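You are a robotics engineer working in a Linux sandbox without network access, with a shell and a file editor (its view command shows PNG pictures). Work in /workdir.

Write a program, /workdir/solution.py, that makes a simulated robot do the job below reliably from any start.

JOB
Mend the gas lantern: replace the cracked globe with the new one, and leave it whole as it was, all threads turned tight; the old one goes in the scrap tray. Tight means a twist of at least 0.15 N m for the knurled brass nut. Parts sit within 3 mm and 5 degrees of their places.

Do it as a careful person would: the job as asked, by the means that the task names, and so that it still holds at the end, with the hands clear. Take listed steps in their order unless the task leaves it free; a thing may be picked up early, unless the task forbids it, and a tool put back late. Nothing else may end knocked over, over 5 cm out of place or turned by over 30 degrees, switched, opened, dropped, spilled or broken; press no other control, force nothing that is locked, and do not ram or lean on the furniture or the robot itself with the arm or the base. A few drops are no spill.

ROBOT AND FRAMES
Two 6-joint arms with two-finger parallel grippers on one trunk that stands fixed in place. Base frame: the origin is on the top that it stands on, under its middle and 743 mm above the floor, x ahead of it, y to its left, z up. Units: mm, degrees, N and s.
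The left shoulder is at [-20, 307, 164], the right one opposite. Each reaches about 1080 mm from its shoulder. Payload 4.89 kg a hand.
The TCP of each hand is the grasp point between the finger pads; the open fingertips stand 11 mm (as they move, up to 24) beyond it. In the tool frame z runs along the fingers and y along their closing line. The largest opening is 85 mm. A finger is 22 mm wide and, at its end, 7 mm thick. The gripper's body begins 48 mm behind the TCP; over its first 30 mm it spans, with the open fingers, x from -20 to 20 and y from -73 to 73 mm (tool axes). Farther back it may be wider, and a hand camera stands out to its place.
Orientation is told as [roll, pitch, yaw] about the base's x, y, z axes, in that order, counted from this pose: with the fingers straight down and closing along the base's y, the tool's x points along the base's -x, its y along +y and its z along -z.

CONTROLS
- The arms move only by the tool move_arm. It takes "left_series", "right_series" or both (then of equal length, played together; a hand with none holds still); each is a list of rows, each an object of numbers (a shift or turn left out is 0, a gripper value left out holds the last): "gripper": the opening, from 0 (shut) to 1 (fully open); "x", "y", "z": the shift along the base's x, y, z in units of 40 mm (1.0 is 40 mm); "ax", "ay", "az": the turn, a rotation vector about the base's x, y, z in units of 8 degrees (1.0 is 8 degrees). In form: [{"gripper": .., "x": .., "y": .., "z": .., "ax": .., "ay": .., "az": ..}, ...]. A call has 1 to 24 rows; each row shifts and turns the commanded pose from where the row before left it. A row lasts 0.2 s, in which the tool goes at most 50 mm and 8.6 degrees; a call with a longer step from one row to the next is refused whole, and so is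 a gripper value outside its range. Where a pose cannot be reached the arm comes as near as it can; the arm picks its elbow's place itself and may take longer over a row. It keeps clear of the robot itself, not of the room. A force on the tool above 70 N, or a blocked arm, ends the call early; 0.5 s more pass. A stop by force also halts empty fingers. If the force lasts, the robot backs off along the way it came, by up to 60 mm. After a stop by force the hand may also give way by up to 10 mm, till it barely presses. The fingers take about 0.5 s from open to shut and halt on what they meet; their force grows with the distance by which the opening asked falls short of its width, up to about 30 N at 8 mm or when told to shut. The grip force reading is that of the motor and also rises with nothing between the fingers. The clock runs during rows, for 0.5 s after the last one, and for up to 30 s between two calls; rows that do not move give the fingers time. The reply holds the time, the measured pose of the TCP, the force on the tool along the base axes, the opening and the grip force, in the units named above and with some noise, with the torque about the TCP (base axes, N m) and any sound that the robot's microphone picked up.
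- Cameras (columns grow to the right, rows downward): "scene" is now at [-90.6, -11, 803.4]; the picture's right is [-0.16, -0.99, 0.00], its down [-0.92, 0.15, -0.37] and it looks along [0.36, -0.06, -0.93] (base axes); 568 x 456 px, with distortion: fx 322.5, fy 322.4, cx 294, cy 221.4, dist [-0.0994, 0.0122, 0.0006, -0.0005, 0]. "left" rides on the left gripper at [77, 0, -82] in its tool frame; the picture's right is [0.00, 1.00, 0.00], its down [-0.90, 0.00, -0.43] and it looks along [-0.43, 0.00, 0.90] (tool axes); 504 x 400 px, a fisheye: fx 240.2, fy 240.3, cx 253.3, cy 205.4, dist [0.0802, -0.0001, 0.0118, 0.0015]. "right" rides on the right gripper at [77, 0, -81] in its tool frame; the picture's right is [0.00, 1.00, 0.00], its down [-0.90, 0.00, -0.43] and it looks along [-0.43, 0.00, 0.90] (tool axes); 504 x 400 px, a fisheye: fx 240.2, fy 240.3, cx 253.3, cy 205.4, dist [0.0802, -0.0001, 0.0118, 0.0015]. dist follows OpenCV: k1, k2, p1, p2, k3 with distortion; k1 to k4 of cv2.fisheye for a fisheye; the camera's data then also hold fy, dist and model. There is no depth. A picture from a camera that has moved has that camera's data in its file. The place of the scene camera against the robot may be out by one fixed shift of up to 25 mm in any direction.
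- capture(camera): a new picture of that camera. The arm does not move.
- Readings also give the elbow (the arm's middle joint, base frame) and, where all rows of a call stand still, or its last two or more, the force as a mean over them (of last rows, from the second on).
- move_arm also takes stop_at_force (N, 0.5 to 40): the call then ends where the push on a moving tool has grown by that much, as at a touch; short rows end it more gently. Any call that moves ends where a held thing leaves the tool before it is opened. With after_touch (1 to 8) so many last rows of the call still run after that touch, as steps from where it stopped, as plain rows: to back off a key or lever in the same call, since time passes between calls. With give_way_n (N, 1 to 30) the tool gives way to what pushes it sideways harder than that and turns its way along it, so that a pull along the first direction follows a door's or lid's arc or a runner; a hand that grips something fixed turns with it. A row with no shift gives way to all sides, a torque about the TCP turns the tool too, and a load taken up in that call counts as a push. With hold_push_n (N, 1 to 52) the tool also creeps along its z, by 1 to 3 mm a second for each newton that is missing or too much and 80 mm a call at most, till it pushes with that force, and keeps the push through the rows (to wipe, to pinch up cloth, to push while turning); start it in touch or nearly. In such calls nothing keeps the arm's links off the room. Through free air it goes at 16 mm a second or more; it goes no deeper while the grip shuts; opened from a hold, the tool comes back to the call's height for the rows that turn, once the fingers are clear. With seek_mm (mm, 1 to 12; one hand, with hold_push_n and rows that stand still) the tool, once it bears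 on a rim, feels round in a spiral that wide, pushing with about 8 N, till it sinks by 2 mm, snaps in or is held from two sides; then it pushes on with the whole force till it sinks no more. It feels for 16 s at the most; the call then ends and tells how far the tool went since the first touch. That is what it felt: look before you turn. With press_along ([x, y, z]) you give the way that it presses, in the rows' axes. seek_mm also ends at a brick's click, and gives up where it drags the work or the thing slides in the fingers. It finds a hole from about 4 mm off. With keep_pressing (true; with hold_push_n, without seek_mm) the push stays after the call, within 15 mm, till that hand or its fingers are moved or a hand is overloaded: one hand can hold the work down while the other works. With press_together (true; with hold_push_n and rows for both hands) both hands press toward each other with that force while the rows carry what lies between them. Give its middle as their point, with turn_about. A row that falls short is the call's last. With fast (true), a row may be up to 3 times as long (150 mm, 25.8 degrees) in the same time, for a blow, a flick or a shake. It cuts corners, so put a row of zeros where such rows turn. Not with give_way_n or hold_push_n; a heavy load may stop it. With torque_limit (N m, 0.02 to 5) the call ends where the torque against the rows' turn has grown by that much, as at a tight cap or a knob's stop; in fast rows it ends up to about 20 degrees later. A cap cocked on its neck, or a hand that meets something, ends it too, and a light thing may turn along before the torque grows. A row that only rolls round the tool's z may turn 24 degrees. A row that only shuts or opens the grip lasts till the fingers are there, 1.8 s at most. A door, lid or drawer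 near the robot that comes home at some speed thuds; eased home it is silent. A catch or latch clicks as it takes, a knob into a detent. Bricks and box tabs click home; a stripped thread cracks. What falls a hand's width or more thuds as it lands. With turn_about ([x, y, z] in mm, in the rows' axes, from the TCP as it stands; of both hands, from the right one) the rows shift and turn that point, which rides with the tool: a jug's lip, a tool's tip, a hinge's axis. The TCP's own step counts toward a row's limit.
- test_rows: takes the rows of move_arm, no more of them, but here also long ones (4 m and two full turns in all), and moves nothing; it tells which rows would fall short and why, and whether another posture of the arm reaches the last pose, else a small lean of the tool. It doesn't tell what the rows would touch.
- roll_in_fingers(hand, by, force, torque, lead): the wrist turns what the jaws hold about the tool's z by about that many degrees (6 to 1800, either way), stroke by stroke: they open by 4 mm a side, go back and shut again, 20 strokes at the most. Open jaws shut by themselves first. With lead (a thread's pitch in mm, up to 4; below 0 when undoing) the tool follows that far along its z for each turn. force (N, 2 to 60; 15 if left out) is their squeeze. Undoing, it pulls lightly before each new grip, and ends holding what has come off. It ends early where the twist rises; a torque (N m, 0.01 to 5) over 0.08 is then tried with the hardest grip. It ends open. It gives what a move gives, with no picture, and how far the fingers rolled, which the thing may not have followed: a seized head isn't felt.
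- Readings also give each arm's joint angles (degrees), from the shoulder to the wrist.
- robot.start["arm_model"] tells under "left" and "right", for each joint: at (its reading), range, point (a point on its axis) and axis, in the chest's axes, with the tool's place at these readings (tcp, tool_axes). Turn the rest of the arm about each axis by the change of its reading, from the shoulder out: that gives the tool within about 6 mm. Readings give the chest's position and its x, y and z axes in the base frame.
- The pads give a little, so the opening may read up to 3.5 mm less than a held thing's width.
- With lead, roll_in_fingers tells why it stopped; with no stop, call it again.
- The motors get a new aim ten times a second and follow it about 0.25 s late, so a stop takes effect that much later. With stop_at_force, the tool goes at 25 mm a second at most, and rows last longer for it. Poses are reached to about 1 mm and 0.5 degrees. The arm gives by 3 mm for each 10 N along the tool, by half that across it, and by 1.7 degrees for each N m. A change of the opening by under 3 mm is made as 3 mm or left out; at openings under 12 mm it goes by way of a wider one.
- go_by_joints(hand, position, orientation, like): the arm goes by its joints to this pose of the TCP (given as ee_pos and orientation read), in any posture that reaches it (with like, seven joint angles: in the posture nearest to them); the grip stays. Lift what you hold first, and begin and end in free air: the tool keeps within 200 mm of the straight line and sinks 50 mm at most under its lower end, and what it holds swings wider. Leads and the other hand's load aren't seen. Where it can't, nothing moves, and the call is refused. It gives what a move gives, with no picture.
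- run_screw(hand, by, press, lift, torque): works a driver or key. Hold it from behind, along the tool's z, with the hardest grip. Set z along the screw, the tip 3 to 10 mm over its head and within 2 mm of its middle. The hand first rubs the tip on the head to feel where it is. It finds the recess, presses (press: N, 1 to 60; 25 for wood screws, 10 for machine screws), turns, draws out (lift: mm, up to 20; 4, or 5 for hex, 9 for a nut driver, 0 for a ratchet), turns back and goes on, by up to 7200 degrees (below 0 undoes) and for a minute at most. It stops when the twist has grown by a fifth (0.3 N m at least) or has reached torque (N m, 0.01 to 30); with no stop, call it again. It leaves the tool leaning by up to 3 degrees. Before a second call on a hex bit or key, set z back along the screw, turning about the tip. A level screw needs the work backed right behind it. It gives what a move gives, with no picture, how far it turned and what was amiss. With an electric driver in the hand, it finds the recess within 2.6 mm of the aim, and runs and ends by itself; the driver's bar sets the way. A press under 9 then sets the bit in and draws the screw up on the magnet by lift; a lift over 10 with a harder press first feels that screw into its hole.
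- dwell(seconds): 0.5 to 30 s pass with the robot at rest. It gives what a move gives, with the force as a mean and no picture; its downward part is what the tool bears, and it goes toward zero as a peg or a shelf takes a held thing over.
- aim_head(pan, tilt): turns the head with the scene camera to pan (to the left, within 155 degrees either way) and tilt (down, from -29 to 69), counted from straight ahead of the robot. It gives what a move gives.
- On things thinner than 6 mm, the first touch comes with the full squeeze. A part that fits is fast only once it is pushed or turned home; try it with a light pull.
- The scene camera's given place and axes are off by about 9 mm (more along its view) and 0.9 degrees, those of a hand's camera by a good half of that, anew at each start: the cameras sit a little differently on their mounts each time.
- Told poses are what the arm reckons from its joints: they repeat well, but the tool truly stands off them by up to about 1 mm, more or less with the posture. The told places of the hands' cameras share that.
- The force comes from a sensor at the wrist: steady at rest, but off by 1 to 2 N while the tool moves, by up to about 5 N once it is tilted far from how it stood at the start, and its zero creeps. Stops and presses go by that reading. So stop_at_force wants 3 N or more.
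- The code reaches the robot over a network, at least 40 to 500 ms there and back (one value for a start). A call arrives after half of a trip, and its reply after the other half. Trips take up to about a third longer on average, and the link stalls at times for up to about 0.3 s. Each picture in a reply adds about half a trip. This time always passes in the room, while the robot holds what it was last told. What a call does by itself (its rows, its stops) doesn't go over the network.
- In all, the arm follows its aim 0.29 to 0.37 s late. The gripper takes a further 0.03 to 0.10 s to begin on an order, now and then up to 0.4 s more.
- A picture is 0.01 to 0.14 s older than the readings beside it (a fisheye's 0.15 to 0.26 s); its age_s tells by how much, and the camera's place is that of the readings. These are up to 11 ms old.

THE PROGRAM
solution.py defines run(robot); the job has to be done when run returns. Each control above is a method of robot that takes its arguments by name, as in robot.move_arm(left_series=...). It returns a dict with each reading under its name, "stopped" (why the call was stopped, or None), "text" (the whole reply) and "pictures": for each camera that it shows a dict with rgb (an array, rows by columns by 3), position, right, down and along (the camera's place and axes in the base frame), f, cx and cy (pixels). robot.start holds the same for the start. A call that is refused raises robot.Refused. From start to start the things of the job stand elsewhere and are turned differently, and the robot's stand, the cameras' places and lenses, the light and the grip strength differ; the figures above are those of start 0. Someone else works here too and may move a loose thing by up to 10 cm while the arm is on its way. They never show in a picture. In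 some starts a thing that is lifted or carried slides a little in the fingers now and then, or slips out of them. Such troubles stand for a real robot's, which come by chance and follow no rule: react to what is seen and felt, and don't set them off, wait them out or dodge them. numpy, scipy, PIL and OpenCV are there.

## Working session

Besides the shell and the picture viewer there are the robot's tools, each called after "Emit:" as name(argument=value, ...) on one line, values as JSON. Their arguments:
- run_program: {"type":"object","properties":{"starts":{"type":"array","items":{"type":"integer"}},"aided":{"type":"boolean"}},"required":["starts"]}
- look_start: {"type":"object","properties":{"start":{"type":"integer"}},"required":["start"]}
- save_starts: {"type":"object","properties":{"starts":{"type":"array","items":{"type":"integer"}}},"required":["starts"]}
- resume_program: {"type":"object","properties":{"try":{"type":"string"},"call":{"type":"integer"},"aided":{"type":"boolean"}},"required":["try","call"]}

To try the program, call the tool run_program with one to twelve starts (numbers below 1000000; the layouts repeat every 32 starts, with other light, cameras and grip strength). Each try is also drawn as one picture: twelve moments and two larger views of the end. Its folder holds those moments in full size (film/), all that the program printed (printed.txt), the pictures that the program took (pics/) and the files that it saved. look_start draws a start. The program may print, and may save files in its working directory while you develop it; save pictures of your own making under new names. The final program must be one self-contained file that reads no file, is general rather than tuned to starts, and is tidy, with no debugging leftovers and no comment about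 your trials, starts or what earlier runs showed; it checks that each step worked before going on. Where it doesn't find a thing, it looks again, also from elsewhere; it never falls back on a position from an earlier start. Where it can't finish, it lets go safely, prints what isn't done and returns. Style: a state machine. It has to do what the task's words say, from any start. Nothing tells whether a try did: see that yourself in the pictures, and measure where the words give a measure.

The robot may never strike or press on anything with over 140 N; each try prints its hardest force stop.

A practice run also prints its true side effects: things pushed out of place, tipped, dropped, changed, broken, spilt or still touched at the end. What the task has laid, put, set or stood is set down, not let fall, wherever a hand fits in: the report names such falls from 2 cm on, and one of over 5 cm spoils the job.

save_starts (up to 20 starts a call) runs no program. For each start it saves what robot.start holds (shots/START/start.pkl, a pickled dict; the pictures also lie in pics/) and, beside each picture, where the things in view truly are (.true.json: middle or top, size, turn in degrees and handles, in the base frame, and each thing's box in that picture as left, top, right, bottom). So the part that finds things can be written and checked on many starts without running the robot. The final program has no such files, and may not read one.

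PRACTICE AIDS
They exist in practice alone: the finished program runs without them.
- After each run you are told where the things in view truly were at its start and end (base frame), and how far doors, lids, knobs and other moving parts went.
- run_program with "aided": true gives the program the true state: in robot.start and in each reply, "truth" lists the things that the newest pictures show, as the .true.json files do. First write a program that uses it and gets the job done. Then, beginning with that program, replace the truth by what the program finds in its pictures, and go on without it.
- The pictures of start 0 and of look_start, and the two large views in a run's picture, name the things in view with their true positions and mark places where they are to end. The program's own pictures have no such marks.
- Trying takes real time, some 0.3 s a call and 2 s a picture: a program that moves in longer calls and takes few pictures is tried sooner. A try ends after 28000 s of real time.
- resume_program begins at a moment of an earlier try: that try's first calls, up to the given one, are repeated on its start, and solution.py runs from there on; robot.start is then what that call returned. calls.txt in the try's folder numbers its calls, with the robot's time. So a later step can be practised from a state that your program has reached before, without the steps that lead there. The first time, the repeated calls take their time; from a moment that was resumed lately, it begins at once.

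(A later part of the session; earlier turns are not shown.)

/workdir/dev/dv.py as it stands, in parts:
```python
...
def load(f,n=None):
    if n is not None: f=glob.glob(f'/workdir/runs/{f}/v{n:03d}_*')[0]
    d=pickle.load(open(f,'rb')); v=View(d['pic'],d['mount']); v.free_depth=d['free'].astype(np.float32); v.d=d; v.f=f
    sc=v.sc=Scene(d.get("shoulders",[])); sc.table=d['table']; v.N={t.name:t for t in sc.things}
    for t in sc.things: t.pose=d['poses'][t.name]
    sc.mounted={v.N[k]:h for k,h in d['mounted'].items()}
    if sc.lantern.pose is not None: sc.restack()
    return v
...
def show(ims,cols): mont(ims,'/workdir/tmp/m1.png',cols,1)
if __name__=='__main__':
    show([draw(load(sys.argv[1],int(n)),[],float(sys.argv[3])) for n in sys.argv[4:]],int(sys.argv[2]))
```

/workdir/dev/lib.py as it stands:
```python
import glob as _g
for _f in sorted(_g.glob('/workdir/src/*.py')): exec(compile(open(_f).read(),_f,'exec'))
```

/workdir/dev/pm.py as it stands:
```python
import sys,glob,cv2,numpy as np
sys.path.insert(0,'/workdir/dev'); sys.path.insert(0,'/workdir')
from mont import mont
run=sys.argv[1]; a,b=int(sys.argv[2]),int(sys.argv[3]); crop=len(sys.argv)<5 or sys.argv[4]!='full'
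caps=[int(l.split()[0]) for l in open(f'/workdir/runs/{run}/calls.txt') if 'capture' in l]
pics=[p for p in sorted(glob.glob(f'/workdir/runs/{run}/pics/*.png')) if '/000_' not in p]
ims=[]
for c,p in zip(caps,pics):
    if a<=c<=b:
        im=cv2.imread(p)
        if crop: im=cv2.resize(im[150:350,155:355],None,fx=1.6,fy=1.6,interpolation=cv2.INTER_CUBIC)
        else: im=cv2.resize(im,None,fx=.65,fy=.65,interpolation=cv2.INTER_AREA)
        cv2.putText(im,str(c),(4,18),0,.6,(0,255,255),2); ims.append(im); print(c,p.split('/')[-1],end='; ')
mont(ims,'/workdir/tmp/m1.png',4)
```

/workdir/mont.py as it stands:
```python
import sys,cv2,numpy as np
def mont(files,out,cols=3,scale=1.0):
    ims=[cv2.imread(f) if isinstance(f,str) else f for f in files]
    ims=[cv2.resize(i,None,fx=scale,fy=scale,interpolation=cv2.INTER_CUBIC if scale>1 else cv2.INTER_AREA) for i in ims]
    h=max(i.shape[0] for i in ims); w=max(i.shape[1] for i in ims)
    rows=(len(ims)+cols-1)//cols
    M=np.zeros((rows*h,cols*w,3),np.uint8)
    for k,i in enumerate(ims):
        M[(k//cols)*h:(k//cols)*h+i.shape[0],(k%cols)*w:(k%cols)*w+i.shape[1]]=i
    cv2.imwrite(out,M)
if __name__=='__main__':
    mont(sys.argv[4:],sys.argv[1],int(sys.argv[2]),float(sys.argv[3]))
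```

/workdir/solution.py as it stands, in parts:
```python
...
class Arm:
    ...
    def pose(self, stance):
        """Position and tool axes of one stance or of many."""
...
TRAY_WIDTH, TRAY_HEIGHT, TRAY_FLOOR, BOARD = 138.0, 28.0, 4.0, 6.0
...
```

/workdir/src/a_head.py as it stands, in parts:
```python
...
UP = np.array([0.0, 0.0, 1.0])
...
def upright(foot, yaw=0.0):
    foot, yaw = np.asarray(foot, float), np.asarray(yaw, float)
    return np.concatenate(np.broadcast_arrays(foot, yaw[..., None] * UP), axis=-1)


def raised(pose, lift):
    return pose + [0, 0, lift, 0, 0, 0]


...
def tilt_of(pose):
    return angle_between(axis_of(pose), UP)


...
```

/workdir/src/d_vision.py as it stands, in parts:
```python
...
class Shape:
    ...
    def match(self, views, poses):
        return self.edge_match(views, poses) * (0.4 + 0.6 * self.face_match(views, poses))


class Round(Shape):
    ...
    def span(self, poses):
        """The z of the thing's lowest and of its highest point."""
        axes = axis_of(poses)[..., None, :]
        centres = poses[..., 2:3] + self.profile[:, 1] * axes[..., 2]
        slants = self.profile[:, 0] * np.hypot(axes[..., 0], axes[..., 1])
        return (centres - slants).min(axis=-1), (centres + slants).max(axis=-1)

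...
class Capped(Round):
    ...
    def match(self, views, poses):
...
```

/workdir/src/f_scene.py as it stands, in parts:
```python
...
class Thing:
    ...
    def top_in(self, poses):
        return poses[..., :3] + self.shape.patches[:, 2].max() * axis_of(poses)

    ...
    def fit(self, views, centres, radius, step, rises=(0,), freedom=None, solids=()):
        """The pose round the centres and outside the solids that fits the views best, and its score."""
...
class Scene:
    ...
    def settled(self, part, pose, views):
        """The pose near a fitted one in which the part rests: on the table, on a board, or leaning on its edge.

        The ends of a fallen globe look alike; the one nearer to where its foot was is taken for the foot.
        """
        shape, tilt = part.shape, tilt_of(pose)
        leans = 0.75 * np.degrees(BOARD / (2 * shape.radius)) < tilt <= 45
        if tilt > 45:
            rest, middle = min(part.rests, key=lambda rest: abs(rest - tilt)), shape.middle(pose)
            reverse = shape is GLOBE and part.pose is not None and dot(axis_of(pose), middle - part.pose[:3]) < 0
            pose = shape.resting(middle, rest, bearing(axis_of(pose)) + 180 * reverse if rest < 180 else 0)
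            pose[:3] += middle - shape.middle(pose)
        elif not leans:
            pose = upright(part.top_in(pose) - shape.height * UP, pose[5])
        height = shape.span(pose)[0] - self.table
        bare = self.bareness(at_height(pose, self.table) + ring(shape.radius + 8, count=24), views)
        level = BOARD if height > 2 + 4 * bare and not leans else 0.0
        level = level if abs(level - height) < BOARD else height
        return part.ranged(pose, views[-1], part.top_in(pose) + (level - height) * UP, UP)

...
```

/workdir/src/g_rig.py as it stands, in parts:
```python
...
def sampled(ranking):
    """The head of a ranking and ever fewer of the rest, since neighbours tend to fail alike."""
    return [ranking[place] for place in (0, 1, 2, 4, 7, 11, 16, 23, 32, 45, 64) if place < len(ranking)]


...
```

```bash
cd /workdir && dev/sg 031_start205 250 285 230; grep -n "out of reach" runs/031_start205/calls.log | cut -c1-700; echo; grep -n "STATE" runs/031_start13/calls.log | cut -c1-60
```

```text
250 193.2 -82.8 200.5 -0.2 0.1 28.2 Fz 1.0 w80.4  
251 193.2 -82.8 283.0 -0.1 0.1 28.2 Fz -0.3 w80.4  
# 253 hood r12 v1 0.08 -13.5 14.8 -154.3 tilt 1.4 0
# 253 hood r2 v1 0.48 -0.3 0.2 0.1 tilt 0.0 0
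# 253 lantern r12 v1 0.54 0.4 0.2 0.2 tilt 0.0 0
# 253 STATE FIT_NUT 406.4
254 193.2 -82.8 282.9 -0.2 0.1 28.2 Fz 0.3 w48.4  
256 39.7 -141.3 79.6 -0.1 -0.4 -31.3 Fz 0.7 w48.4  
# 258 nut r12 v1 0.53 -0.7 -1.3 1.3 tilt 9.4 0
259 37.0 -144.1 79.5 9.8 -0.7 -31.3 Fz -0.3 w48.4  
260 37.1 -144.0 49.0 9.8 -0.7 -31.3 Fz 0.2 w48.4  "right : row 9 (row 9: the arm would meet the robots body; short by 3.0 mm and 0.0 
# 262 nut r12 v1 0.47 -1.6 -0.1 3.7 tilt 1.2 0
263 37.1 -144.0 49.0 9.8 -0.7 -31.3 Fz -0.1 w48.4  "right : row 1 (row 1: the arm would meet the robots body; short by 24.0 mm and 0.0 de
# 263 STATE RECOVER 420.6
265 37.0 -144.4 78.7 9.8 -0.7 -31.3 Fz -0.7 w48.4  
# 265 STATE FIT_NUT 422.8
266 37.0 -144.4 78.7 9.8 -0.7 -31.3 Fz -0.7 w85.1  
268 40.7 -141.2 96.0 0.0 -0.1 154.8 Fz 0.6 w85.1  
272 -59.4 -140.7 95.5 0.1 -0.3 -63.8 Fz 0.1 w85.1  
276 -4.4 -186.1 95.8 0.1 -0.1 41.5 Fz 0.4 w85.1  
# 278 nut r12 v3 0.59 -0.1 -0.3 -0.3 tilt 0.7 0
279 -4.3 -186.1 95.8 -0.1 -0.1 41.3 Fz 0.5 w48.4  
281 40.0 -140.8 79.3 -0.2 -0.2 28.6 Fz 0.6 w48.4  
# 283 nut r12 v1 0.60 0.7 -0.2 -1.8 tilt 0.9 0
284 39.8 -140.9 79.3 -0.2 -0.2 28.7 Fz 0.7 w48.4  
285 40.1 -140.7 24.7 -0.2 -0.2 28.7 Fz 1.0 w48.4  
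364:260 move_arm right_series stop_at_force=5.0 418.2 [37.1, -144.0, 49.0] [9.8, -0.7, -31.3] [0.7, -0.9, 0.2] [0.16, 0.1, 0.04] 48.4 [] ["right hand out of reach, approached as far as the arm can: row 9 (row 9: the arm would meet the robot's body; short by 3.0 mm and 0.0 degrees)"]
369:263 move_arm right_series 420.6 [37.1, -144.0, 49.0] [9.8, -0.7, -31.3] [0.3, -1.1, -0.1] [0.16, 0.04, 0.05] 48.4 [] ["right hand out of reach, approached as far as the arm can: row 1 (row 1: the arm would meet the robot's body; short by 24.0 mm and 0.0 degrees)"]

2:# 0 STATE LOOK_ROUND 0.0
45:# 32 STATE CALIBRATE 24.4
86:# 62 STATE FIND_THINGS 78.5
89:# 62 STATE UNSCREW 78.5
160:# 125 STATE NUT_ASIDE 226.4
176:# 136 STATE HOOD_ASIDE 242.2
216:# 164 STATE SCRAP_GLOBE 282.9
264:# 195 STATE FIT_GLOBE 329.1
273:# 200 STATE RECOVER 336.2
276:# 202 STATE FIT_GLOBE 338.7
347:# 244 STATE FIT_HOOD 400.6
372:# 254 STATE RECOVER 414.5
394:# 262 STATE FIT_HOOD 451.4
455:# 295 STATE RECOVER 515.1
475:# 302 STATE FIT_HOOD 522.5
555:# 349 STATE FIT_NUT 595.3
632:# 394 STATE TIGHTEN 656.9
701:# 456 STATE INSPECT 790.2
734:# 471 STATE SCRAP_GLOBE 804.4
735:# 471 STATE WITHDRAW 804.4
```

```bash
cd /workdir && cat src/b_arm.py
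```

```text
# ---------------------------------------------------------------- arm model

def capsule_gap(points, a, b, radius):
    along = b - a
    share = np.clip(dot(points - a, along) / np.maximum(dot(along, along), 1e-9), 0, 1)
    return np.linalg.norm(points - a - share[..., None] * along, axis=-1) - radius


def capsule(a, b, radius):
    """An obstacle is a function that gives the distance of points from it."""
    return lambda points: capsule_gap(points, np.asarray(a, float), np.asarray(b, float), radius)


def outside_gap(*excess):
    excess = np.stack(excess, axis=-1)
    return np.linalg.norm(np.maximum(excess, 0), axis=-1) + np.minimum(excess.max(axis=-1), 0)


def pillar(foot, radius, height):
    return lambda points: outside_gap(level_distance(points, foot) - radius,
                                      points[..., 2] - foot[2] - height)


def block(foot, yaw, length, width, height):
    return lambda points: outside_gap(np.abs((points - foot) @ compass(yaw)) - length / 2,
                                      np.abs((points - foot) @ compass(yaw + 90)) - width / 2,
                                      points[..., 2] - foot[2] - height)


def fence(foot, yaw, width, height):
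    """Thin walls round a square."""
    def gap(points):
        out = np.maximum(np.abs((points - foot) @ compass(yaw)), np.abs((points - foot) @ compass(yaw + 90)))
        return outside_gap(np.abs(out - width / 2) - 2, points[..., 2] - foot[2] - height)
    return gap


def tent(foot, yaw, length, depth, ridge, margin):
    """A ridge roof on a rectangle; ridge is its (y, z) in the rectangle's axes."""
    front, back = unit(np.array([[-ridge[1], ridge[0] + depth / 2], [ridge[1], depth / 2 - ridge[0]]]))

    def gap(points):
        x = (points - foot) @ compass(yaw)
        yz = np.stack([(points - foot) @ compass(yaw + 90), (points - foot)[..., 2]], axis=-1) - ridge
        return outside_gap(np.abs(x) - length / 2, np.max([yz @ front, yz @ back, yz[..., 1]], axis=0)) - margin
    return gap


HEAD_POLE = ((-5, 0, 105), (-155, 0, 760), 25)
HEAD_FOOT = [((-28, 0, 85), (98, 33, 23)), ((0, 0, 25), (42, 42, 35))]
HEAD_STAND = [pillar(np.zeros(3), 58, 45), block(np.array([-28.0, 0, 0]), 0, 196, 66, 108),
              capsule(*HEAD_POLE), capsule((-140, 0, 790), (-140, 0, 850), 75)]


class Arm:
    """Kinematics and outline of one arm, elbow up and wrist ahead.

    A stance is [bearing, reach, height, twist, lean x, lean y]: the TCP in
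    cylinder coordinates about the arm's base, the tool's yaw counted from the
    arm's heading, and its lean as a level rotation vector.
    """

    UPPER, FORE, OFFSET, WRIST, TOOL = 425.0, 392.0, 134.0, 100.0, 242.0
    PLATE = (210.0, 210.0, 12.0)
    KEEP_OFF = 34.0

    def __init__(self, model, chest):
        self.shoulder = np.add(model["point"][0], chest)
        self.side = np.sign(model["axis"][0][2])
        self.limits = np.delete(np.array(model["range"], float), 2, axis=0)

    def heading(self, around, reach):
        return around - self.side * np.degrees(np.arcsin(np.minimum(self.OFFSET / reach, 1.0)))

    def stance(self, position, axes):
        around, reach = bearing(position - self.shoulder), level_distance(position, self.shoulder)
        heading = self.heading(around, reach)
        lean = turn_between(-UP, axes[:, 2])
        yaw = bearing(-(turn(-lean) @ axes)[:, 0])
        around += wrap(heading) - heading
        return np.array([around, reach, position[2], wrap(yaw - heading), lean[0], lean[1]])

    def stance_at(self, position, twist):
        return np.r_[self.stance(position, FINGERS_DOWN)[:3], twist, 0, 0]

    def pose(self, stance):
        """Position and tool axes of one stance or of many."""
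        around, reach, height, twist, lean_x, lean_y = np.moveaxis(stance, -1, 0)
        position = (at_height(self.shoulder, 0) + reach[..., None] * compass(around)
                    + height[..., None] * UP)
        yaw = self.heading(around, reach) + twist
        lean = np.stack([lean_x, lean_y, 0 * lean_x], axis=-1)
        return position, turn(lean) @ turn(yaw[..., None] * UP) @ FINGERS_DOWN

    def links(self, stances, opening, load=()):
        """Which stances are in reach, and for each stance the capsules round links and load.

        load: capsules in the tool's frame.
        """
        tcp, axes = self.pose(stances)
        x, y, z = np.moveaxis(axes, -1, 0)
        centre = tcp - self.TOOL * z
        reach = level_distance(centre, self.shoulder)
        around = stances[:, 0] + wrap(bearing(centre - self.shoulder) - stances[:, 0])
        heading = self.heading(around, reach)
        ahead, aside = compass(heading), self.side * compass(heading + 90)
        down = unit(z - dot(z, aside)[:, None] * aside)
        link = np.cross(down, compass(heading + 90))
        wrist = centre - self.OFFSET * aside - self.WRIST * link
        span = wrist - self.shoulder
        bend = np.arccos(np.clip((dot(span, span) - self.UPPER ** 2 - self.FORE ** 2)
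                                 / (2 * self.UPPER * self.FORE), -1, 1))
        lift = (np.arctan2(dot(span, ahead), span[:, 2])
                - np.arctan2(self.FORE * np.sin(bend), self.UPPER + self.FORE * np.cos(bend)))
        shoulder = self.shoulder + 0 * tcp
        elbow = shoulder + self.UPPER * (np.sin(lift)[:, None] * ahead + np.cos(lift)[:, None] * UP)
        pitch = np.arctan2(-link[:, 2], dot(link, ahead))
        roll = np.arctan2(dot(np.cross(x, link), z), -dot(x, link))
        joints = np.column_stack([self.side * heading, np.degrees(np.column_stack(
            [lift, bend, lift + bend - pitch, np.arccos(dot(z, aside)), self.side * roll]))])
        in_reach = (np.all((joints > self.limits[:, 0] + 2) & (joints < self.limits[:, 1] - 2), axis=1)
                    & (reach > self.OFFSET + 12) & (joints[:, 2] > 18) & (np.abs(joints[:, 4] - 90) < 65))
        tip = (opening / 2 + 2) * y
        knuckle = (opening / 4 + 32) * y
        return in_reach, {
            "column": (shoulder - 150 * UP, shoulder + 15 * UP, 66),
            "shoulder": (shoulder + 38 * aside, shoulder + 158 * aside, 62),
            "upper arm": (shoulder + 138 * aside, elbow + 138 * aside, 50),
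            "elbow": (elbow + 27 * aside, elbow + 147 * aside, 58),
            "forearm": (elbow + 7 * aside, wrist + 7 * aside + 12 * unit(wrist - elbow), 60),
            "wrist": (wrist - 13 * aside, wrist + 127 * aside, 42),
            "wrist link": (centre - 120 * link, centre, 42),
            "hand": (centre - 20 * z, tcp - 90 * z, 41),
            "camera": (tcp + 45 * x - 115 * z, tcp + 82 * x - 98 * z, 28),
            "knuckles": (tcp - 60 * z - knuckle, tcp - 60 * z + knuckle, 22),
            "finger": (tcp - 50 * z + knuckle, tcp + 6 * z + tip, 11),
            "thumb": (tcp - 50 * z - knuckle, tcp + 6 * z - tip, 11),
            **{f"load {i}": (tcp + axes @ a, tcp + axes @ b, radius) for i, (a, b, radius) in enumerate(load)},
        }

    def clearance(self, stances, obstacles, limbs, opening, load=()):
        """For each stance the room left to the obstacles, the table, the other arm's limbs and the arm itself.

        The controller keeps links KEEP_OFF apart; what is left beyond that counts threefold.
        """
        in_reach, links = self.links(np.atleast_2d(stances), opening, load)
        centres, radii, order = [], [], []
        for index, (a, b, radius) in enumerate(list(links.values())[1:], start=1):
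            count = 2 + int(np.linalg.norm(b[0] - a[0]) / (0.8 * radius))
            centres.append(np.linspace(a, b, count, axis=1))
            radii += [radius] * count
            order += [index] * count
        centres, radii, order = np.concatenate(centres, axis=1), np.array(radii), np.array(order)
        to_links = [capsule_gap(centres, *limb) - radii for limb in limbs]
        for name, first in (("column", "wrist"), ("shoulder", "wrist"), ("upper arm", "wrist"), ("forearm", "hand")):
            a, b, radius = links[name]
            far = order >= list(links).index(first)
            to_links.append(capsule_gap(centres[:, far], a[:, None], b[:, None], radius) - radii[far])
        gaps = [obstacle(centres) - radii for obstacle in obstacles] + [3 * (gap - self.KEEP_OFF) for gap in to_links]
        gaps.append(3 * (centres[..., 2] - radii - self.PLATE[2])[:, order < list(links).index("finger")])
        return np.where(in_reach, np.min([gap.min(axis=1) for gap in gaps], axis=0), -200.0)
```

```bash
cd /workdir && cat runs/0{20,21,22,23,24,25,27,31}_start*/calls.log 2>/dev/null | grep -E "FIT \S+ nut r(12|130) v1" | awk '$NF==0 && $8>0.3 && ($11>-8 && $11<8) {print $6, int($13)}' | sort -k1,1 -k2n | uniq -c | awk '{printf "%s:%s=%s ",$2,$3,$1}'; echo; grep -E "^# 258 " runs/031_start205/calls.log; echo; dev/sg 031_start13 244 305 150
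```

```text
r12:0=50 r12:1=56 r12:2=4 r12:3=2 r12:5=1 r12:7=5 r12:8=3 r12:9=5 r12:10=2 r130:0=60 r130:1=50 r130:2=6 r130:3=1 r130:4=1 r130:5=3 r130:7=1 r130:8=6 r130:9=4 r130:11=1 r130:12=1 r130:103=1 r130:104=1 r130:174=1 r130:180=1 
# 258 FIT FIT_NUT nut r12 v1 0.53 -0.7 -1.3 1.3 tilt 9.4 0
# 258 FIT FIT_NUT nut r130 v1 0.53 -0.7 -1.3 1.2 tilt 9.9 0

# 244 new_globe r12 v1 0.09 12.4 -9.5 -89.7 tilt 5.7 0
# 244 new_globe r2 v1 0.54 -0.6 0.3 0.8 tilt 0.0 0
# 244 lantern r12 v1 0.46 -1.1 -0.6 -0.0 tilt 0.0 0
# 244 STATE FIT_HOOD 400.6
246 145.8 139.8 96.7 0.2 0.2 157.3 Fz 0.3 w82.8  
250 88.4 201.9 559.9 -0.3 0.2 177.0 Fz -0.2 w85.2  
252 100.8 184.3 96.8 0.3 -0.3 -77.0 Fz 0.1 w82.8  
# 254 TRAVEL right False  85.9 560.8  96.  -30.    0.    0. 
# 254 TRAVEL right False  90.4 604.3  96.  -30.    0.    0. 
# 254 TRAVEL right False  86.2 605.7  96.  -30.    0.    0. 
# 254 TRAVEL right False  85.5 515.9  96.   30.    0.    0. 
# 254 TRAVEL right False  80.6 521.4  96.  -30.    0.    0. 
# 254 TRAVEL right False  95.2 662.   96.  -30.    0.    0. 
# 254 TRAVEL right False  79.5 467.2  96.  -30.    0.    0. 
# 254 TRAVEL right False  75.9 576.7  96.  -30.    0.    0. 
# 254 TRAVEL right False  90.4 604.3  96.  -90.    0.    0. 
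# 254 TRAVEL right False  82.  610.3 146.  -30.    0.    0. 
# 254 TRAVEL right False  90.5 514.3 146.   30.    0.    0. 
# 254 STATE RECOVER 414.5
256 100.5 184.6 97.0 0.1 -0.2 -77.1 Fz 0.0 w82.8  
258 88.3 202.2 679.2 -0.1 0.2 177.0 Fz -0.6 w85.2  
260 100.4 139.2 286.9 0.2 0.0 -78.3 Fz 0.1 w82.8  
# 262 hood r12 v1 0.56 -0.5 -0.7 -0.7 tilt 0.2 0
# 262 STATE FIT_HOOD 451.4
264 145.7 138.9 97.1 0.1 -0.2 157.0 Fz 0.0 w82.8  
269 100.7 184.1 96.8 0.1 -0.1 -77.4 Fz 0.2 w82.8  
# 271 TRAVEL right False  85.9 560.7  96.  -30.    0.    0. 
# 271 TRAVEL right False  90.4 604.3  96.  -30.    0.    0. 
# 271 TRAVEL right False  86.2 605.6  96.  -30.    0.    0. 
# 271 TRAVEL right False  85.5 515.8  96.   30.    0.    0. 
274 145.5 94.3 96.7 0.2 0.2 35.1 Fz -0.1 w82.8  
# 276 hood r12 v3 0.64 -0.4 -0.8 -0.4 tilt 0.1 0
277 145.5 94.3 96.7 0.2 0.2 35.0 Fz 0.0 w82.8  
279 100.2 139.1 96.8 0.1 0.1 29.2 Fz 0.5 w82.8  
# 281 hood r12 v1 0.57 -0.2 -0.3 -0.2 tilt 0.1 0
282 100.4 139.9 96.9 0.2 0.1 29.2 Fz 0.2 w82.8  
283 100.6 139.7 42.9 0.2 0.1 29.2 Fz 0.6 w82.8  
# 285 hood r12 v1 0.52 -0.1 -0.4 -0.5 tilt 0.1 0
286 100.5 140.0 40.9 0.2 0.1 29.2 Fz 0.3 w82.8  
287 100.5 139.0 40.8 0.2 0.1 29.2 Fz 0.1 w36.8 (lanhood 100 139 17 25.0 0) 
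# 289 hood r3 v1 0.50 0.4 0.2 -0.4 tilt 0.2 0
290 100.6 139.1 50.7 0.2 0.1 29.2 Fz -0.9 w36.8 (lanhood 101 139 27 25.0 0) 
291 100.9 139.4 95.6 0.2 0.1 29.2 Fz -0.6 w36.8 (lanhood 101 139 71 25.0 0) 
292 dwell seconds=0.5 513.4 (lanhood 101 140 71 25.0 0) 
# 293 hood r3 v1 0.47 -0.0 -0.4 -0.2 tilt 0.2 0
295 128.7 96.1 170.9 0.4 0.2 38.4 Fz 0.2 w22.4 (lanhood 106 135 17 32.0 0)  4 : the held thing left the tool; the commanded pose is no
# 295 STATE RECOVER 515.1
297 128.7 96.2 170.8 0.2 0.3 38.3 Fz 0.3 w80.0  
298 128.7 96.2 170.8 0.2 0.3 38.3 Fz 0.2 w80.0  
300 128.1 95.9 286.2 0.3 -0.1 -22.6 Fz -0.1 w80.0  
# 302 hood r12 v1 0.13 5.2 -25.7 -1.7 tilt 3.4 0
# 302 STATE FIT_HOOD 522.5
304 151.0 89.2 95.8 0.2 0.0 154.7 Fz 0.2 w80.0  
```

```bash
cd /workdir && cat dev/dv.py && cat > dev/t47.py <<'E'
from dv import *
import re,glob
from multiprocessing import Pool
cases=[]
for f in sorted(glob.glob('/workdir/runs/0[23]*_start*/calls.log')):
    run=f.split('/')[-2]
    if int(run[:3])<20: continue
    for l in open(f):
        m=re.match(r'# (\d+) FIT \S+ (nut|new_globe|hood) r12 v1 (\S+) (\S+) (\S+) (\S+) tilt (\S+) (\d+)$',l.strip())
        if m and float(m[3])>0.3 and abs(float(m[6]))<8 and int(m[8])<30 and (m[2]=='nut' or float(m[7])>2.5 or int(m[8])>2): cases.append((run,int(m[1]),m[2].replace('_',' '),int(m[8])))
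def one(c):
    run,n,name,tt=c
    try: v=load(run,n)
    except Exception as e: return None
    part=v.N[name]
    if part.pose is None: return None
    last=raised(part.pose,v.d['table']-part.shape.span(part.pose)[0])
    p,s=part.fit([v],last,12,3,(0,5))
    up=upright(part.top_in(p)-part.shape.height*UP)
    q,k=part.fit([v],up,3,3,(0,),freedom=(3,0,0))
    return c,round(tilt_of(p),1),round(s,2),round(k,2)
if __name__=='__main__':
    R=[r for r in Pool(8).map(one,cases) if r]
    print(len(R))
    for r in R:
        if r[1]>2.7 or r[0][3]>2: print(*r[0],'fit',*r[1:])
E
cd dev && timeout 550 python t47.py
```

```text
from lib import *
import pickle,glob,os,sys,time
sys.path.insert(0,'/workdir')
from mont import mont
np.set_printoptions(precision=1,suppress=True,linewidth=200)
NAMES={'lantern':'gas lantern tank','nut':'knurled brass nut','hood':'lantern hood','cracked globe':'cracked globe','new globe':'new globe','scrap tray':'lantern scrap'}
HT={'lantern':214,'nut':18,'hood':42,'cracked globe':70,'new globe':70,'scrap tray':8}
def load(f,n=None):
    if n is not None: f=glob.glob(f'/workdir/runs/{f}/v{n:03d}_*')[0]
    d=pickle.load(open(f,'rb')); v=View(d['pic'],d['mount']); v.free_depth=d['free'].astype(np.float32); v.d=d; v.f=f
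    sc=v.sc=Scene(d.get("shoulders",[])); sc.table=d['table']; v.N={t.name:t for t in sc.things}
    for t in sc.things: t.pose=d['poses'][t.name]
    sc.mounted={v.N[k]:h for k,h in d['mounted'].items()}
    if sc.lantern.pose is not None: sc.restack()
    return v
def tfoot(v,n):
    t=v.d['truth'][NAMES[n]]; return np.array(t.get('centre',t.get('top')),float)-HT[n]/2*UP
def draw(v,items,S=2,crop=None,mask=False,text=''):
    im=v.d['pic']['rgb'][:,:,::-1].copy()
    if mask:
        m=cv2.resize((v.free_depth<9000).astype(np.uint8),None,fx=2,fy=2,interpolation=0)>0; im[m]=im[m]*0.6+np.array([0,90,0])
    im=cv2.resize(im,None,fx=S,fy=S,interpolation=cv2.INTER_CUBIC)
    for shape,pose in items:
        own,t,real=(p[0] for p in shape.outline(eyes_of(v,pose[None]),1.0)); P=to_base(pose,own[real]); px=v.project(P[v.shows(P)])
        for p in px: cv2.circle(im,tuple(np.round(((p+0.5)*S-0.5)*16).astype(int).tolist()),14,(0,255,0),-1,cv2.LINE_AA,4)
    if crop is not None:
        if np.isscalar(crop):
            c=v.project(to_base(items[0][1],items[0][0].patches.mean(0)[None]))[0].astype(int); c=np.clip(c,crop,[504-crop,400-crop]); crop=(c[0]-crop,c[1]-crop,c[0]+crop,c[1]+crop)
        im=im[int(crop[1]*S):int(crop[3]*S),int(crop[0]*S):int(crop[2]*S)].copy()
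    cv2.putText(im,v.f.split('start')[1].replace('.pkl','')+' '+text,(3,14),0,0.45,(0,255,255),1)
    return im
def show(ims,cols): mont(ims,'/workdir/tmp/m1.png',cols,1)
if __name__=='__main__':
    show([draw(load(sys.argv[1],int(n)),[],float(sys.argv[3])) for n in sys.argv[4:]],int(sys.argv[2]))
171
020_start107 199 new globe 8 fit 7.6 0.53 0.38
020_start107 203 new globe 8 fit 7.7 0.54 0.37
020_start115 136 nut 0 fit 10.0 0.54 0.54
020_start125 202 new globe 8 fit 8.2 0.51 0.4
020_start125 206 new globe 8 fit 8.2 0.45 0.3
020_start127 251 new globe 12 fit 12.0 0.58 0.43
020_start127 255 new globe 12 fit 12.0 0.58 0.34
020_start77 201 new globe 10 fit 9.3 0.67 0.53
020_start77 205 new globe 10 fit 9.3 0.65 0.5
020_start77 258 nut 0 fit 10.7 0.48 0.48
020_start77 275 nut 0 fit 7.0 0.53 0.54
020_start77 281 nut 0 fit 6.8 0.26 0.28
020_start77 287 nut 0 fit 7.5 0.41 0.37
020_start77 299 nut 0 fit 9.1 0.57 0.55
020_start77 305 nut 0 fit 4.7 0.36 0.33
021_start130 199 new globe 9 fit 9.2 0.59 0.38
021_start130 203 new globe 9 fit 9.1 0.59 0.4
021_start141 137 nut 0 fit 7.9 0.47 0.44
021_start141 203 new globe 10 fit 9.4 0.68 0.54
021_start141 207 new globe 10 fit 9.4 0.67 0.53
021_start148 261 new globe 9 fit 8.7 0.52 0.38
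021_start148 265 new globe 9 fit 8.8 0.51 0.32
022_start148 223 new globe 9 fit 8.9 0.57 0.42
022_start148 227 new globe 9 fit 8.9 0.57 0.39
022_start148 479 nut 0 fit 3.7 0.63 0.62
022_start148 483 nut 0 fit 3.4 0.55 0.53
022_start163 743 nut 0 fit 9.8 0.63 0.62
022_start163 761 nut 0 fit 8.3 0.52 0.5
022_start166 163 hood 5 fit 4.6 0.45 0.38
022_start166 319 hood 5 fit 4.9 0.53 0.42
022_start166 323 hood 5 fit 4.8 0.49 0.43
022_start171 203 new globe 8 fit 7.6 0.57 0.42
022_start171 207 new globe 8 fit 7.7 0.57 0.41
025_start161 359 nut 0 fit 10.3 0.52 0.5
025_start162 241 new globe 9 fit 9.6 0.58 0.4
025_start162 245 new globe 9 fit 9.6 0.54 0.3
025_start162 284 hood 11 fit 11.2 0.51 0.31
025_start162 288 hood 11 fit 11.2 0.48 0.26
025_start164 238 new globe 9 fit 9.6 0.62 0.43
025_start164 242 new globe 9 fit 9.7 0.6 0.36
025_start164 759 nut 0 fit 9.7 0.57 0.58
025_start167 454 nut 0 fit 9.0 0.52 0.53
025_start172 210 new globe 11 fit 11.1 0.58 0.38
025_start172 214 new globe 11 fit 11.2 0.55 0.3
025_start172 253 hood 5 fit 4.7 0.52 0.4
025_start172 257 hood 5 fit 4.8 0.48 0.37
025_start172 386 nut 0 fit 7.5 0.58 0.59
025_start175 291 new globe 12 fit 12.0 0.61 0.48
025_start175 310 new globe 12 fit 11.9 0.55 0.38
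025_start175 314 new globe 12 fit 11.8 0.53 0.32
025_start182 199 new globe 7 fit 7.2 0.64 0.5
025_start182 203 new globe 7 fit 7.1 0.59 0.44
025_start182 464 nut 0 fit 8.2 0.6 0.6
031_start203 232 new globe 8 fit 7.5 0.56 0.43
031_start203 236 new globe 8 fit 7.6 0.55 0.44
031_start203 249 new globe 7 fit 7.0 0.66 0.57
031_start203 266 new globe 7 fit 7.0 0.55 0.41
031_start203 270 new globe 7 fit 7.1 0.54 0.4
031_start205 199 new globe 10 fit 9.6 0.67 0.53
031_start205 203 new globe 10 fit 9.6 0.65 0.5
031_start205 258 nut 0 fit 9.4 0.53 0.47
```

```bash
cd /workdir && python - <<'E'
def sub(p,a,b):
    s=open(p).read(); assert s.count(a)==1,(s.count(a),a); open(p,'w').write(s.replace(a,b))
p='src/f_scene.py'
sub(p,'''        The ends of a fallen globe look alike;''','''        A part counts as leaning only where that fits clearly better than standing straight.
        The ends of a fallen globe look alike;''')
sub(p,'''        leans = 0.75 * np.degrees(BOARD / (2 * shape.radius)) < tilt <= 45
''','''        straight = upright(part.top_in(pose) - shape.height * UP, pose[5])
        leans = (0.75 * np.degrees(BOARD / (2 * shape.radius)) < tilt <= 45
                 and shape.match(views, pose[None])[0] > part.fit(views, straight, 3, 3, freedom=(3, 0, 0))[1] + 0.065)
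''')
sub(p,'''            pose = upright(part.top_in(pose) - shape.height * UP, pose[5])
''','''            pose = straight
''')
sub('src/g_rig.py','''    return [ranking[place] for place in (0, 1, 2, 4, 7, 11, 16, 23, 32, 45, 64) if place < len(ranking)]
''','''    places = (0, 1, 2, 4, 7, 11, 16, 23, 32, 45, 64, 90, 128, 180)
    return [ranking[place] for place in places if place < len(ranking)]
''')
E
./build; awk 'length>120' solution.py; python -m pyflakes solution.py 2>&1 | head
```

```text
2007 solution.py
python3.13: No module named pyflakes
```

Emit:
run_program(starts=[212,213,214,215,216,217,218,219,220,221,222,223])

```text
start 212: the program ran to its end; ended at 846 s after 470 calls; force stops 0; side effects: none; picture: runs/032_start212/film.png
truly, at the start (base frame, mm): gas lantern tank middle [274.0, -24.0, 104.0], turned 95.0 degrees; new globe middle [505.0, -183.0, 36.0], turned 72.0 degrees; lantern hood middle [274.0, -24.0, 178.0], turned 95.0 degrees; knurled brass nut middle [274.0, -24.0, 208.0], turned 95.0 degrees; cracked globe middle [274.0, -24.0, 130.0], turned 95.0 degrees; lantern scrap top [104.0, 203.0, 1.0], turned 142.0 degrees; lantern leaflet middle [173.0, -260.0, 130.0], turned 130.0 degrees; spare globe board middle [494.0, -112.0, 0.0], turned 129.0 degrees
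truly, at the end (base frame, mm): gas lantern tank middle [275.0, -24.0, 104.0], turned 95.0 degrees; new globe middle [276.0, -23.0, 130.0], turned 130.0 degrees; lantern hood middle [275.0, -23.0, 178.0], turned 92.0 degrees; knurled brass nut middle [275.0, -24.0, 208.0], turned -160.0 degrees; cracked globe middle [105.0, 206.0, 36.0], turned 91.0 degrees; lantern scrap top [104.0, 203.0, 1.0], turned 142.0 degrees; lantern leaflet middle [173.0, -260.0, 130.0], turned 130.0 degrees; scrap tray middle [104.0, 203.0, 11.0], turned 142.0 degrees
Setback in trying to unscrew the nut: the left hand did not end its move (stopped in row 2 (left hand): the held thing left the tool; the commanded pose is now the measured one).
Setback in trying to put the nut back: the nut has moved.
The nut took 0.27 N m and is 0.3 mm from its first height.
The lantern is mended and the cracked globe is in the scrap tray.

start 213: the program ran to its end; ended at 606 s after 354 calls; force stops 0; side effects: none; picture: runs/032_start213/film.png
truly, at the start (base frame, mm): gas lantern tank middle [189.0, -41.0, 101.0], turned 92.0 degrees; new globe middle [201.0, -264.0, 35.0], turned 101.0 degrees; lantern hood middle [189.0, -41.0, 175.0], turned 92.0 degrees; knurled brass nut middle [189.0, -41.0, 205.0], turned 92.0 degrees; cracked globe middle [189.0, -41.0, 127.0], turned 92.0 degrees; lantern scrap top [301.0, 210.0, -2.0], turned 79.0 degrees; scrap tray middle [301.0, 210.0, 8.0], turned 79.0 degrees
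truly, at the end (base frame, mm): gas lantern tank middle [189.0, -41.0, 101.0], turned 92.0 degrees; new globe middle [190.0, -41.0, 127.0], turned 99.0 degrees; lantern hood middle [189.0, -40.0, 174.0], turned 105.0 degrees; knurled brass nut middle [189.0, -41.0, 204.0], turned 65.0 degrees; cracked globe middle [303.0, 213.0, 33.0], turned -179.0 degrees; lantern scrap top [301.0, 210.0, -2.0], turned 79.0 degrees; scrap tray middle [301.0, 210.0, 8.0], turned 79.0 degrees
The nut took 0.26 N m and is 0.1 mm from its first height.
The lantern is mended and the cracked globe is in the scrap tray.

start 214: the program ran to its end; ended at 691 s after 417 calls; force stops 0; side effects: none; picture: runs/032_start214/film.png
truly, at the start (base frame, mm): gas lantern tank middle [184.0, 51.0, 98.0], turned 37.0 degrees; new globe middle [162.0, -259.0, 29.0], turned 12.0 degrees; lantern hood middle [184.0, 51.0, 172.0], turned 37.0 degrees; knurled brass nut middle [184.0, 51.0, 202.0], turned 37.0 degrees; cracked globe middle [184.0, 51.0, 124.0], turned 37.0 degrees; lantern scrap top [203.0, 289.0, -5.0], turned 92.0 degrees
truly, at the end (base frame, mm): gas lantern tank middle [184.0, 50.0, 98.0], turned 39.0 degrees; new globe middle [184.0, 51.0, 124.0], turned 52.0 degrees; lantern hood middle [185.0, 50.0, 172.0], turned 38.0 degrees; knurled brass nut middle [184.0, 50.0, 202.0], turned 1.0 degrees; cracked globe middle [222.0, 276.0, 30.0], turned -173.0 degrees; lantern scrap top [203.0, 289.0, -5.0], turned 92.0 degrees; scrap tray middle [203.0, 289.0, 5.0], turned 92.0 degrees
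Setback in trying to fit the new globe: the new globe has moved.
Setback in trying to fit the new globe: the new globe does not go down into its place.
The nut took 0.23 N m and is 0.2 mm from its first height.
The lantern is mended and the cracked globe is in the scrap tray.

start 215: the program ran to its end; ended at 651 s after 378 calls; force stops 0; side effects: none; picture: runs/032_start215/film.png
truly, at the start (base frame, mm): gas lantern tank middle [202.0, 45.0, 105.0], turned 59.0 degrees; new globe middle [174.0, -281.0, 39.0], turned -160.0 degrees; lantern hood middle [202.0, 45.0, 179.0], turned 59.0 degrees; knurled brass nut middle [202.0, 45.0, 209.0], turned 59.0 degrees; cracked globe middle [202.0, 45.0, 131.0], turned 59.0 degrees; lantern scrap top [216.0, 272.0, 2.0], turned 66.0 degrees
truly, at the end (base frame, mm): gas lantern tank middle [201.0, 45.0, 105.0], turned 63.0 degrees; new globe middle [201.0, 45.0, 131.0], turned -99.0 degrees; lantern hood middle [202.0, 45.0, 179.0], turned 71.0 degrees; knurled brass nut middle [201.0, 45.0, 209.0], turned -18.0 degrees; cracked globe middle [213.0, 274.0, 37.0], turned -143.0 degrees; lantern scrap top [216.0, 272.0, 2.0], turned 66.0 degrees; scrap tray middle [216.0, 272.0, 12.0], turned 66.0 degrees; spare globe board middle [183.0, -232.0, 1.0], turned 53.0 degrees
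The nut took 0.23 N m and is 0.1 mm from its first height.
The lantern is mended and the cracked globe is in the scrap tray.

start 216: the program ran to its end; ended at 856 s after 429 calls; force stops 0; side effects: none; picture: runs/032_start216/film.png
truly, at the start (base frame, mm): gas lantern tank middle [188.0, 16.0, 98.0], turned 117.0 degrees; new globe middle [277.0, -260.0, 31.0], turned 156.0 degrees; lantern hood middle [188.0, 16.0, 171.0], turned 117.0 degrees; knurled brass nut middle [188.0, 16.0, 201.0], turned 117.0 degrees; cracked globe middle [188.0, 16.0, 123.0], turned 117.0 degrees; lantern scrap top [181.0, 288.0, -6.0], turned 99.0 degrees
truly, at the end (base frame, mm): gas lantern tank middle [186.0, 16.0, 98.0], turned 126.0 degrees; new globe middle [186.0, 16.0, 123.0], turned -171.0 degrees; lantern hood middle [186.0, 15.0, 171.0], turned -175.0 degrees; knurled brass nut middle [186.0, 16.0, 201.0], turned 125.0 degrees; cracked globe middle [205.0, 291.0, 29.0], turned 166.0 degrees; lantern scrap top [181.0, 288.0, -6.0], turned 99.0 degrees; scrap tray middle [181.0, 288.0, 4.0], turned 99.0 degrees
Setback in trying to put the hood back: the hood has moved.
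The nut took 0.28 N m and is 0.1 mm from its first height.
The lantern is mended and the cracked globe is in the scrap tray.

start 217: the program ran to its end; ended at 775 s after 431 calls; force stops 0; side effects: none; picture: runs/032_start217/film.png
truly, at the start (base frame, mm): gas lantern tank middle [147.0, -85.0, 106.0], turned 81.0 degrees; new globe middle [267.0, -355.0, 40.0], turned -133.0 degrees; lantern hood middle [147.0, -85.0, 180.0], turned 81.0 degrees; knurled brass nut middle [147.0, -85.0, 210.0], turned 81.0 degrees; cracked globe middle [147.0, -85.0, 132.0], turned 81.0 degrees; lantern scrap top [153.0, 176.0, 3.0], turned 63.0 degrees
truly, at the end (base frame, mm): gas lantern tank middle [146.0, -84.0, 106.0], turned 88.0 degrees; new globe middle [146.0, -84.0, 132.0], turned -143.0 degrees; lantern hood middle [146.0, -84.0, 180.0], turned 101.0 degrees; knurled brass nut middle [146.0, -84.0, 210.0], turned 109.0 degrees; cracked globe middle [152.0, 172.0, 38.0], turned 118.0 degrees; lantern scrap top [153.0, 176.0, 3.0], turned 63.0 degrees; scrap tray middle [153.0, 176.0, 13.0], turned 63.0 degrees
Setback in trying to put the hood back: the right hand did not end its move (stopped in row 3 (right hand): the held thing left the tool; the commanded pose is now the measured one).
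The nut took 0.25 N m and is 0.2 mm from its first height.
The lantern is mended and the cracked globe is in the scrap tray.

start 218: the program ran to its end; ended at 776 s after 385 calls; force stops 0; side effects: none; picture: runs/032_start218/film.png
truly, at the start (base frame, mm): gas lantern tank middle [203.0, -11.0, 98.0], turned 96.0 degrees; new globe middle [198.0, -297.0, 32.0], turned 82.0 degrees; lantern hood middle [203.0, -11.0, 172.0], turned 96.0 degrees; knurled brass nut middle [203.0, -11.0, 202.0], turned 96.0 degrees; cracked globe middle [203.0, -11.0, 124.0], turned 96.0 degrees; lantern scrap top [137.0, 259.0, -5.0], turned 101.0 degrees
truly, at the end (base frame, mm): gas lantern tank middle [201.0, -10.0, 98.0], turned 90.0 degrees; new globe middle [201.0, -10.0, 124.0], turned 135.0 degrees; lantern hood middle [201.0, -11.0, 172.0], turned 108.0 degrees; knurled brass nut middle [201.0, -10.0, 202.0], turned 144.0 degrees; cracked globe middle [137.0, 257.0, 30.0], turned 172.0 degrees; lantern scrap top [137.0, 259.0, -5.0], turned 101.0 degrees; scrap tray middle [137.0, 259.0, 5.0], turned 101.0 degrees
The nut took 0.22 N m and is 0.5 mm from its first height.
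The lantern is mended and the cracked globe is in the scrap tray.

start 219: the program ran to its end; ended at 737 s after 423 calls; force stops 0; side effects: none; picture: runs/032_start219/film.png
truly, at the start (base frame, mm): gas lantern tank middle [55.0, -137.0, 106.0], turned 92.0 degrees; new globe middle [254.0, -368.0, 40.0], turned 138.0 degrees; lantern hood middle [55.0, -137.0, 180.0], turned 92.0 degrees; knurled brass nut middle [55.0, -137.0, 210.0], turned 92.0 degrees; cracked globe middle [55.0, -137.0, 132.0], turned 92.0 degrees; lantern scrap top [228.0, 126.0, 3.0], turned 81.0 degrees
truly, at the end (base frame, mm): gas lantern tank middle [55.0, -137.0, 106.0], turned 95.0 degrees; new globe middle [54.0, -138.0, 132.0], turned 140.0 degrees; lantern hood middle [54.0, -138.0, 180.0], turned 100.0 degrees; knurled brass nut middle [55.0, -137.0, 210.0], turned -176.0 degrees; cracked globe middle [229.0, 126.0, 38.0], turned 106.0 degrees; lantern scrap top [228.0, 126.0, 3.0], turned 81.0 degrees; scrap tray middle [228.0, 126.0, 13.0], turned 81.0 degrees
Setback in trying to set the hood aside: the left hand did not end its move (stopped in row 4 (left hand): the held thing left the tool; the commanded pose is now the measured one).
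The nut took 0.23 N m and is 0.1 mm from its first height.
The lantern is mended and the cracked globe is in the scrap tray.

start 220: the program ran to its end; ended at 656 s after 360 calls; force stops 0; side effects: none; picture: runs/032_start220/film.png
truly, at the start (base frame, mm): gas lantern tank middle [258.0, -78.0, 102.0], turned 147.0 degrees; new globe middle [219.0, -229.0, 34.0], turned -123.0 degrees; lantern hood middle [258.0, -78.0, 176.0], turned 147.0 degrees; knurled brass nut middle [258.0, -78.0, 206.0], turned 147.0 degrees; cracked globe middle [258.0, -78.0, 128.0], turned 147.0 degrees; lantern scrap top [216.0, 221.0, -1.0], turned 54.0 degrees
truly, at the end (base frame, mm): gas lantern tank middle [259.0, -78.0, 102.0], turned 145.0 degrees; new globe middle [258.0, -79.0, 128.0], turned -141.0 degrees; lantern hood middle [258.0, -78.0, 176.0], turned 144.0 degrees; knurled brass nut middle [259.0, -78.0, 206.0], turned 95.0 degrees; cracked globe middle [214.0, 219.0, 34.0], turned 116.0 degrees; lantern scrap top [216.0, 221.0, -1.0], turned 54.0 degrees; scrap tray middle [216.0, 221.0, 9.0], turned 54.0 degrees
The nut took 0.22 N m and is 0.1 mm from its first height.
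The lantern is mended and the cracked globe is in the scrap tray.

start 221: the program ran to its end; ended at 825 s after 444 calls; force stops 0; side effects: none; picture: runs/032_start221/film.png
truly, at the start (base frame, mm): gas lantern tank middle [205.0, -5.0, 104.0], turned 62.0 degrees; new globe middle [157.0, -281.0, 35.0], turned -120.0 degrees; lantern hood middle [205.0, -5.0, 178.0], turned 62.0 degrees; knurled brass nut middle [205.0, -5.0, 208.0], turned 62.0 degrees; cracked globe middle [205.0, -5.0, 130.0], turned 62.0 degrees; lantern scrap top [213.0, 229.0, 1.0], turned 79.0 degrees
truly, at the end (base frame, mm): gas lantern tank middle [205.0, -5.0, 104.0], turned 65.0 degrees; new globe middle [206.0, -5.0, 130.0], turned -59.0 degrees; lantern hood middle [205.0, -5.0, 178.0], turned 5.0 degrees; knurled brass nut middle [205.0, -5.0, 208.0], turned -3.0 degrees; cracked globe middle [215.0, 229.0, 36.0], turned 122.0 degrees; lantern scrap top [213.0, 229.0, 1.0], turned 79.0 degrees; scrap tray middle [213.0, 229.0, 11.0], turned 79.0 degrees
Setback in trying to put the cracked globe in the scrap tray: the right hand did not end its move (stopped in row 7 (right hand): the held thing left the tool; the commanded pose is now the measured one).
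The nut took 0.24 N m and is 0.3 mm from its first height.
The lantern is mended and the cracked globe is in the scrap tray.

start 222: the program ran to its end; ended at 599 s after 355 calls; force stops 0; side effects: none; picture: runs/032_start222/film.png
truly, at the start (base frame, mm): gas lantern tank middle [212.0, -107.0, 98.0], turned 156.0 degrees; new globe middle [228.0, -370.0, 32.0], turned 27.0 degrees; lantern hood middle [212.0, -107.0, 172.0], turned 156.0 degrees; knurled brass nut middle [212.0, -107.0, 202.0], turned 156.0 degrees; cracked globe middle [212.0, -107.0, 124.0], turned 156.0 degrees; lantern scrap top [165.0, 214.0, -5.0], turned 72.0 degrees
truly, at the end (base frame, mm): gas lantern tank middle [208.0, -109.0, 98.0], turned 171.0 degrees; new globe middle [209.0, -109.0, 124.0], turned -7.0 degrees; lantern hood middle [208.0, -109.0, 172.0], turned -160.0 degrees; knurled brass nut middle [208.0, -109.0, 202.0], turned 52.0 degrees; cracked globe middle [167.0, 214.0, 30.0], turned 158.0 degrees; lantern scrap top [165.0, 214.0, -5.0], turned 72.0 degrees; scrap tray middle [165.0, 214.0, 5.0], turned 72.0 degrees
The nut took 0.24 N m and is 0.1 mm from its first height.
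The lantern is mended and the cracked globe is in the scrap tray.

start 223: the program ran to its end; ended at 598 s after 354 calls; force stops 0; side effects: none; picture: runs/032_start223/film.png
truly, at the start (base frame, mm): gas lantern tank middle [179.0, 113.0, 102.0], turned 136.0 degrees; new globe middle [148.0, -214.0, 35.0], turned -169.0 degrees; lantern hood middle [179.0, 113.0, 176.0], turned 136.0 degrees; knurled brass nut middle [179.0, 113.0, 206.0], turned 136.0 degrees; cracked globe middle [179.0, 113.0, 128.0], turned 136.0 degrees; lantern scrap top [255.0, 313.0, -1.0], turned 79.0 degrees
truly, at the end (base frame, mm): gas lantern tank middle [179.0, 117.0, 102.0], turned 141.0 degrees; new globe middle [180.0, 118.0, 128.0], turned -91.0 degrees; lantern hood middle [179.0, 117.0, 176.0], turned 139.0 degrees; knurled brass nut middle [179.0, 117.0, 206.0], turned 101.0 degrees; cracked globe middle [251.0, 315.0, 34.0], turned -165.0 degrees; lantern scrap top [255.0, 313.0, -1.0], turned 79.0 degrees; scrap tray middle [255.0, 313.0, 9.0], turned 79.0 degrees
The nut took 0.25 N m and is 0.1 mm from its first height.
The lantern is mended and the cracked globe is in the scrap tray.
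```

```bash
cd /workdir && cmp solution.py runs/032_start222/solution.py && cp solution.py old/solution_run032.py && cp -r src old/src_v6; python dev/pm.py 032_start214 195 290 full
```

```text
200 230_left.png; 206 236_left.png; 210 240_left.png; 214 244_left.png; 219 250_left.png; 223 254_left.png; 227 258_left.png; 231 262_left.png; 235 267_left.png; 241 273_left.png; 245 277_left.png; 249 282_left.png; 257 290_left.png; 265 299_left.png; 269 303_left.png; 273 307_left.png; 277 312_left.png; 282 317_left.png; 286 321_left.png; 290 325_left.png; 
```

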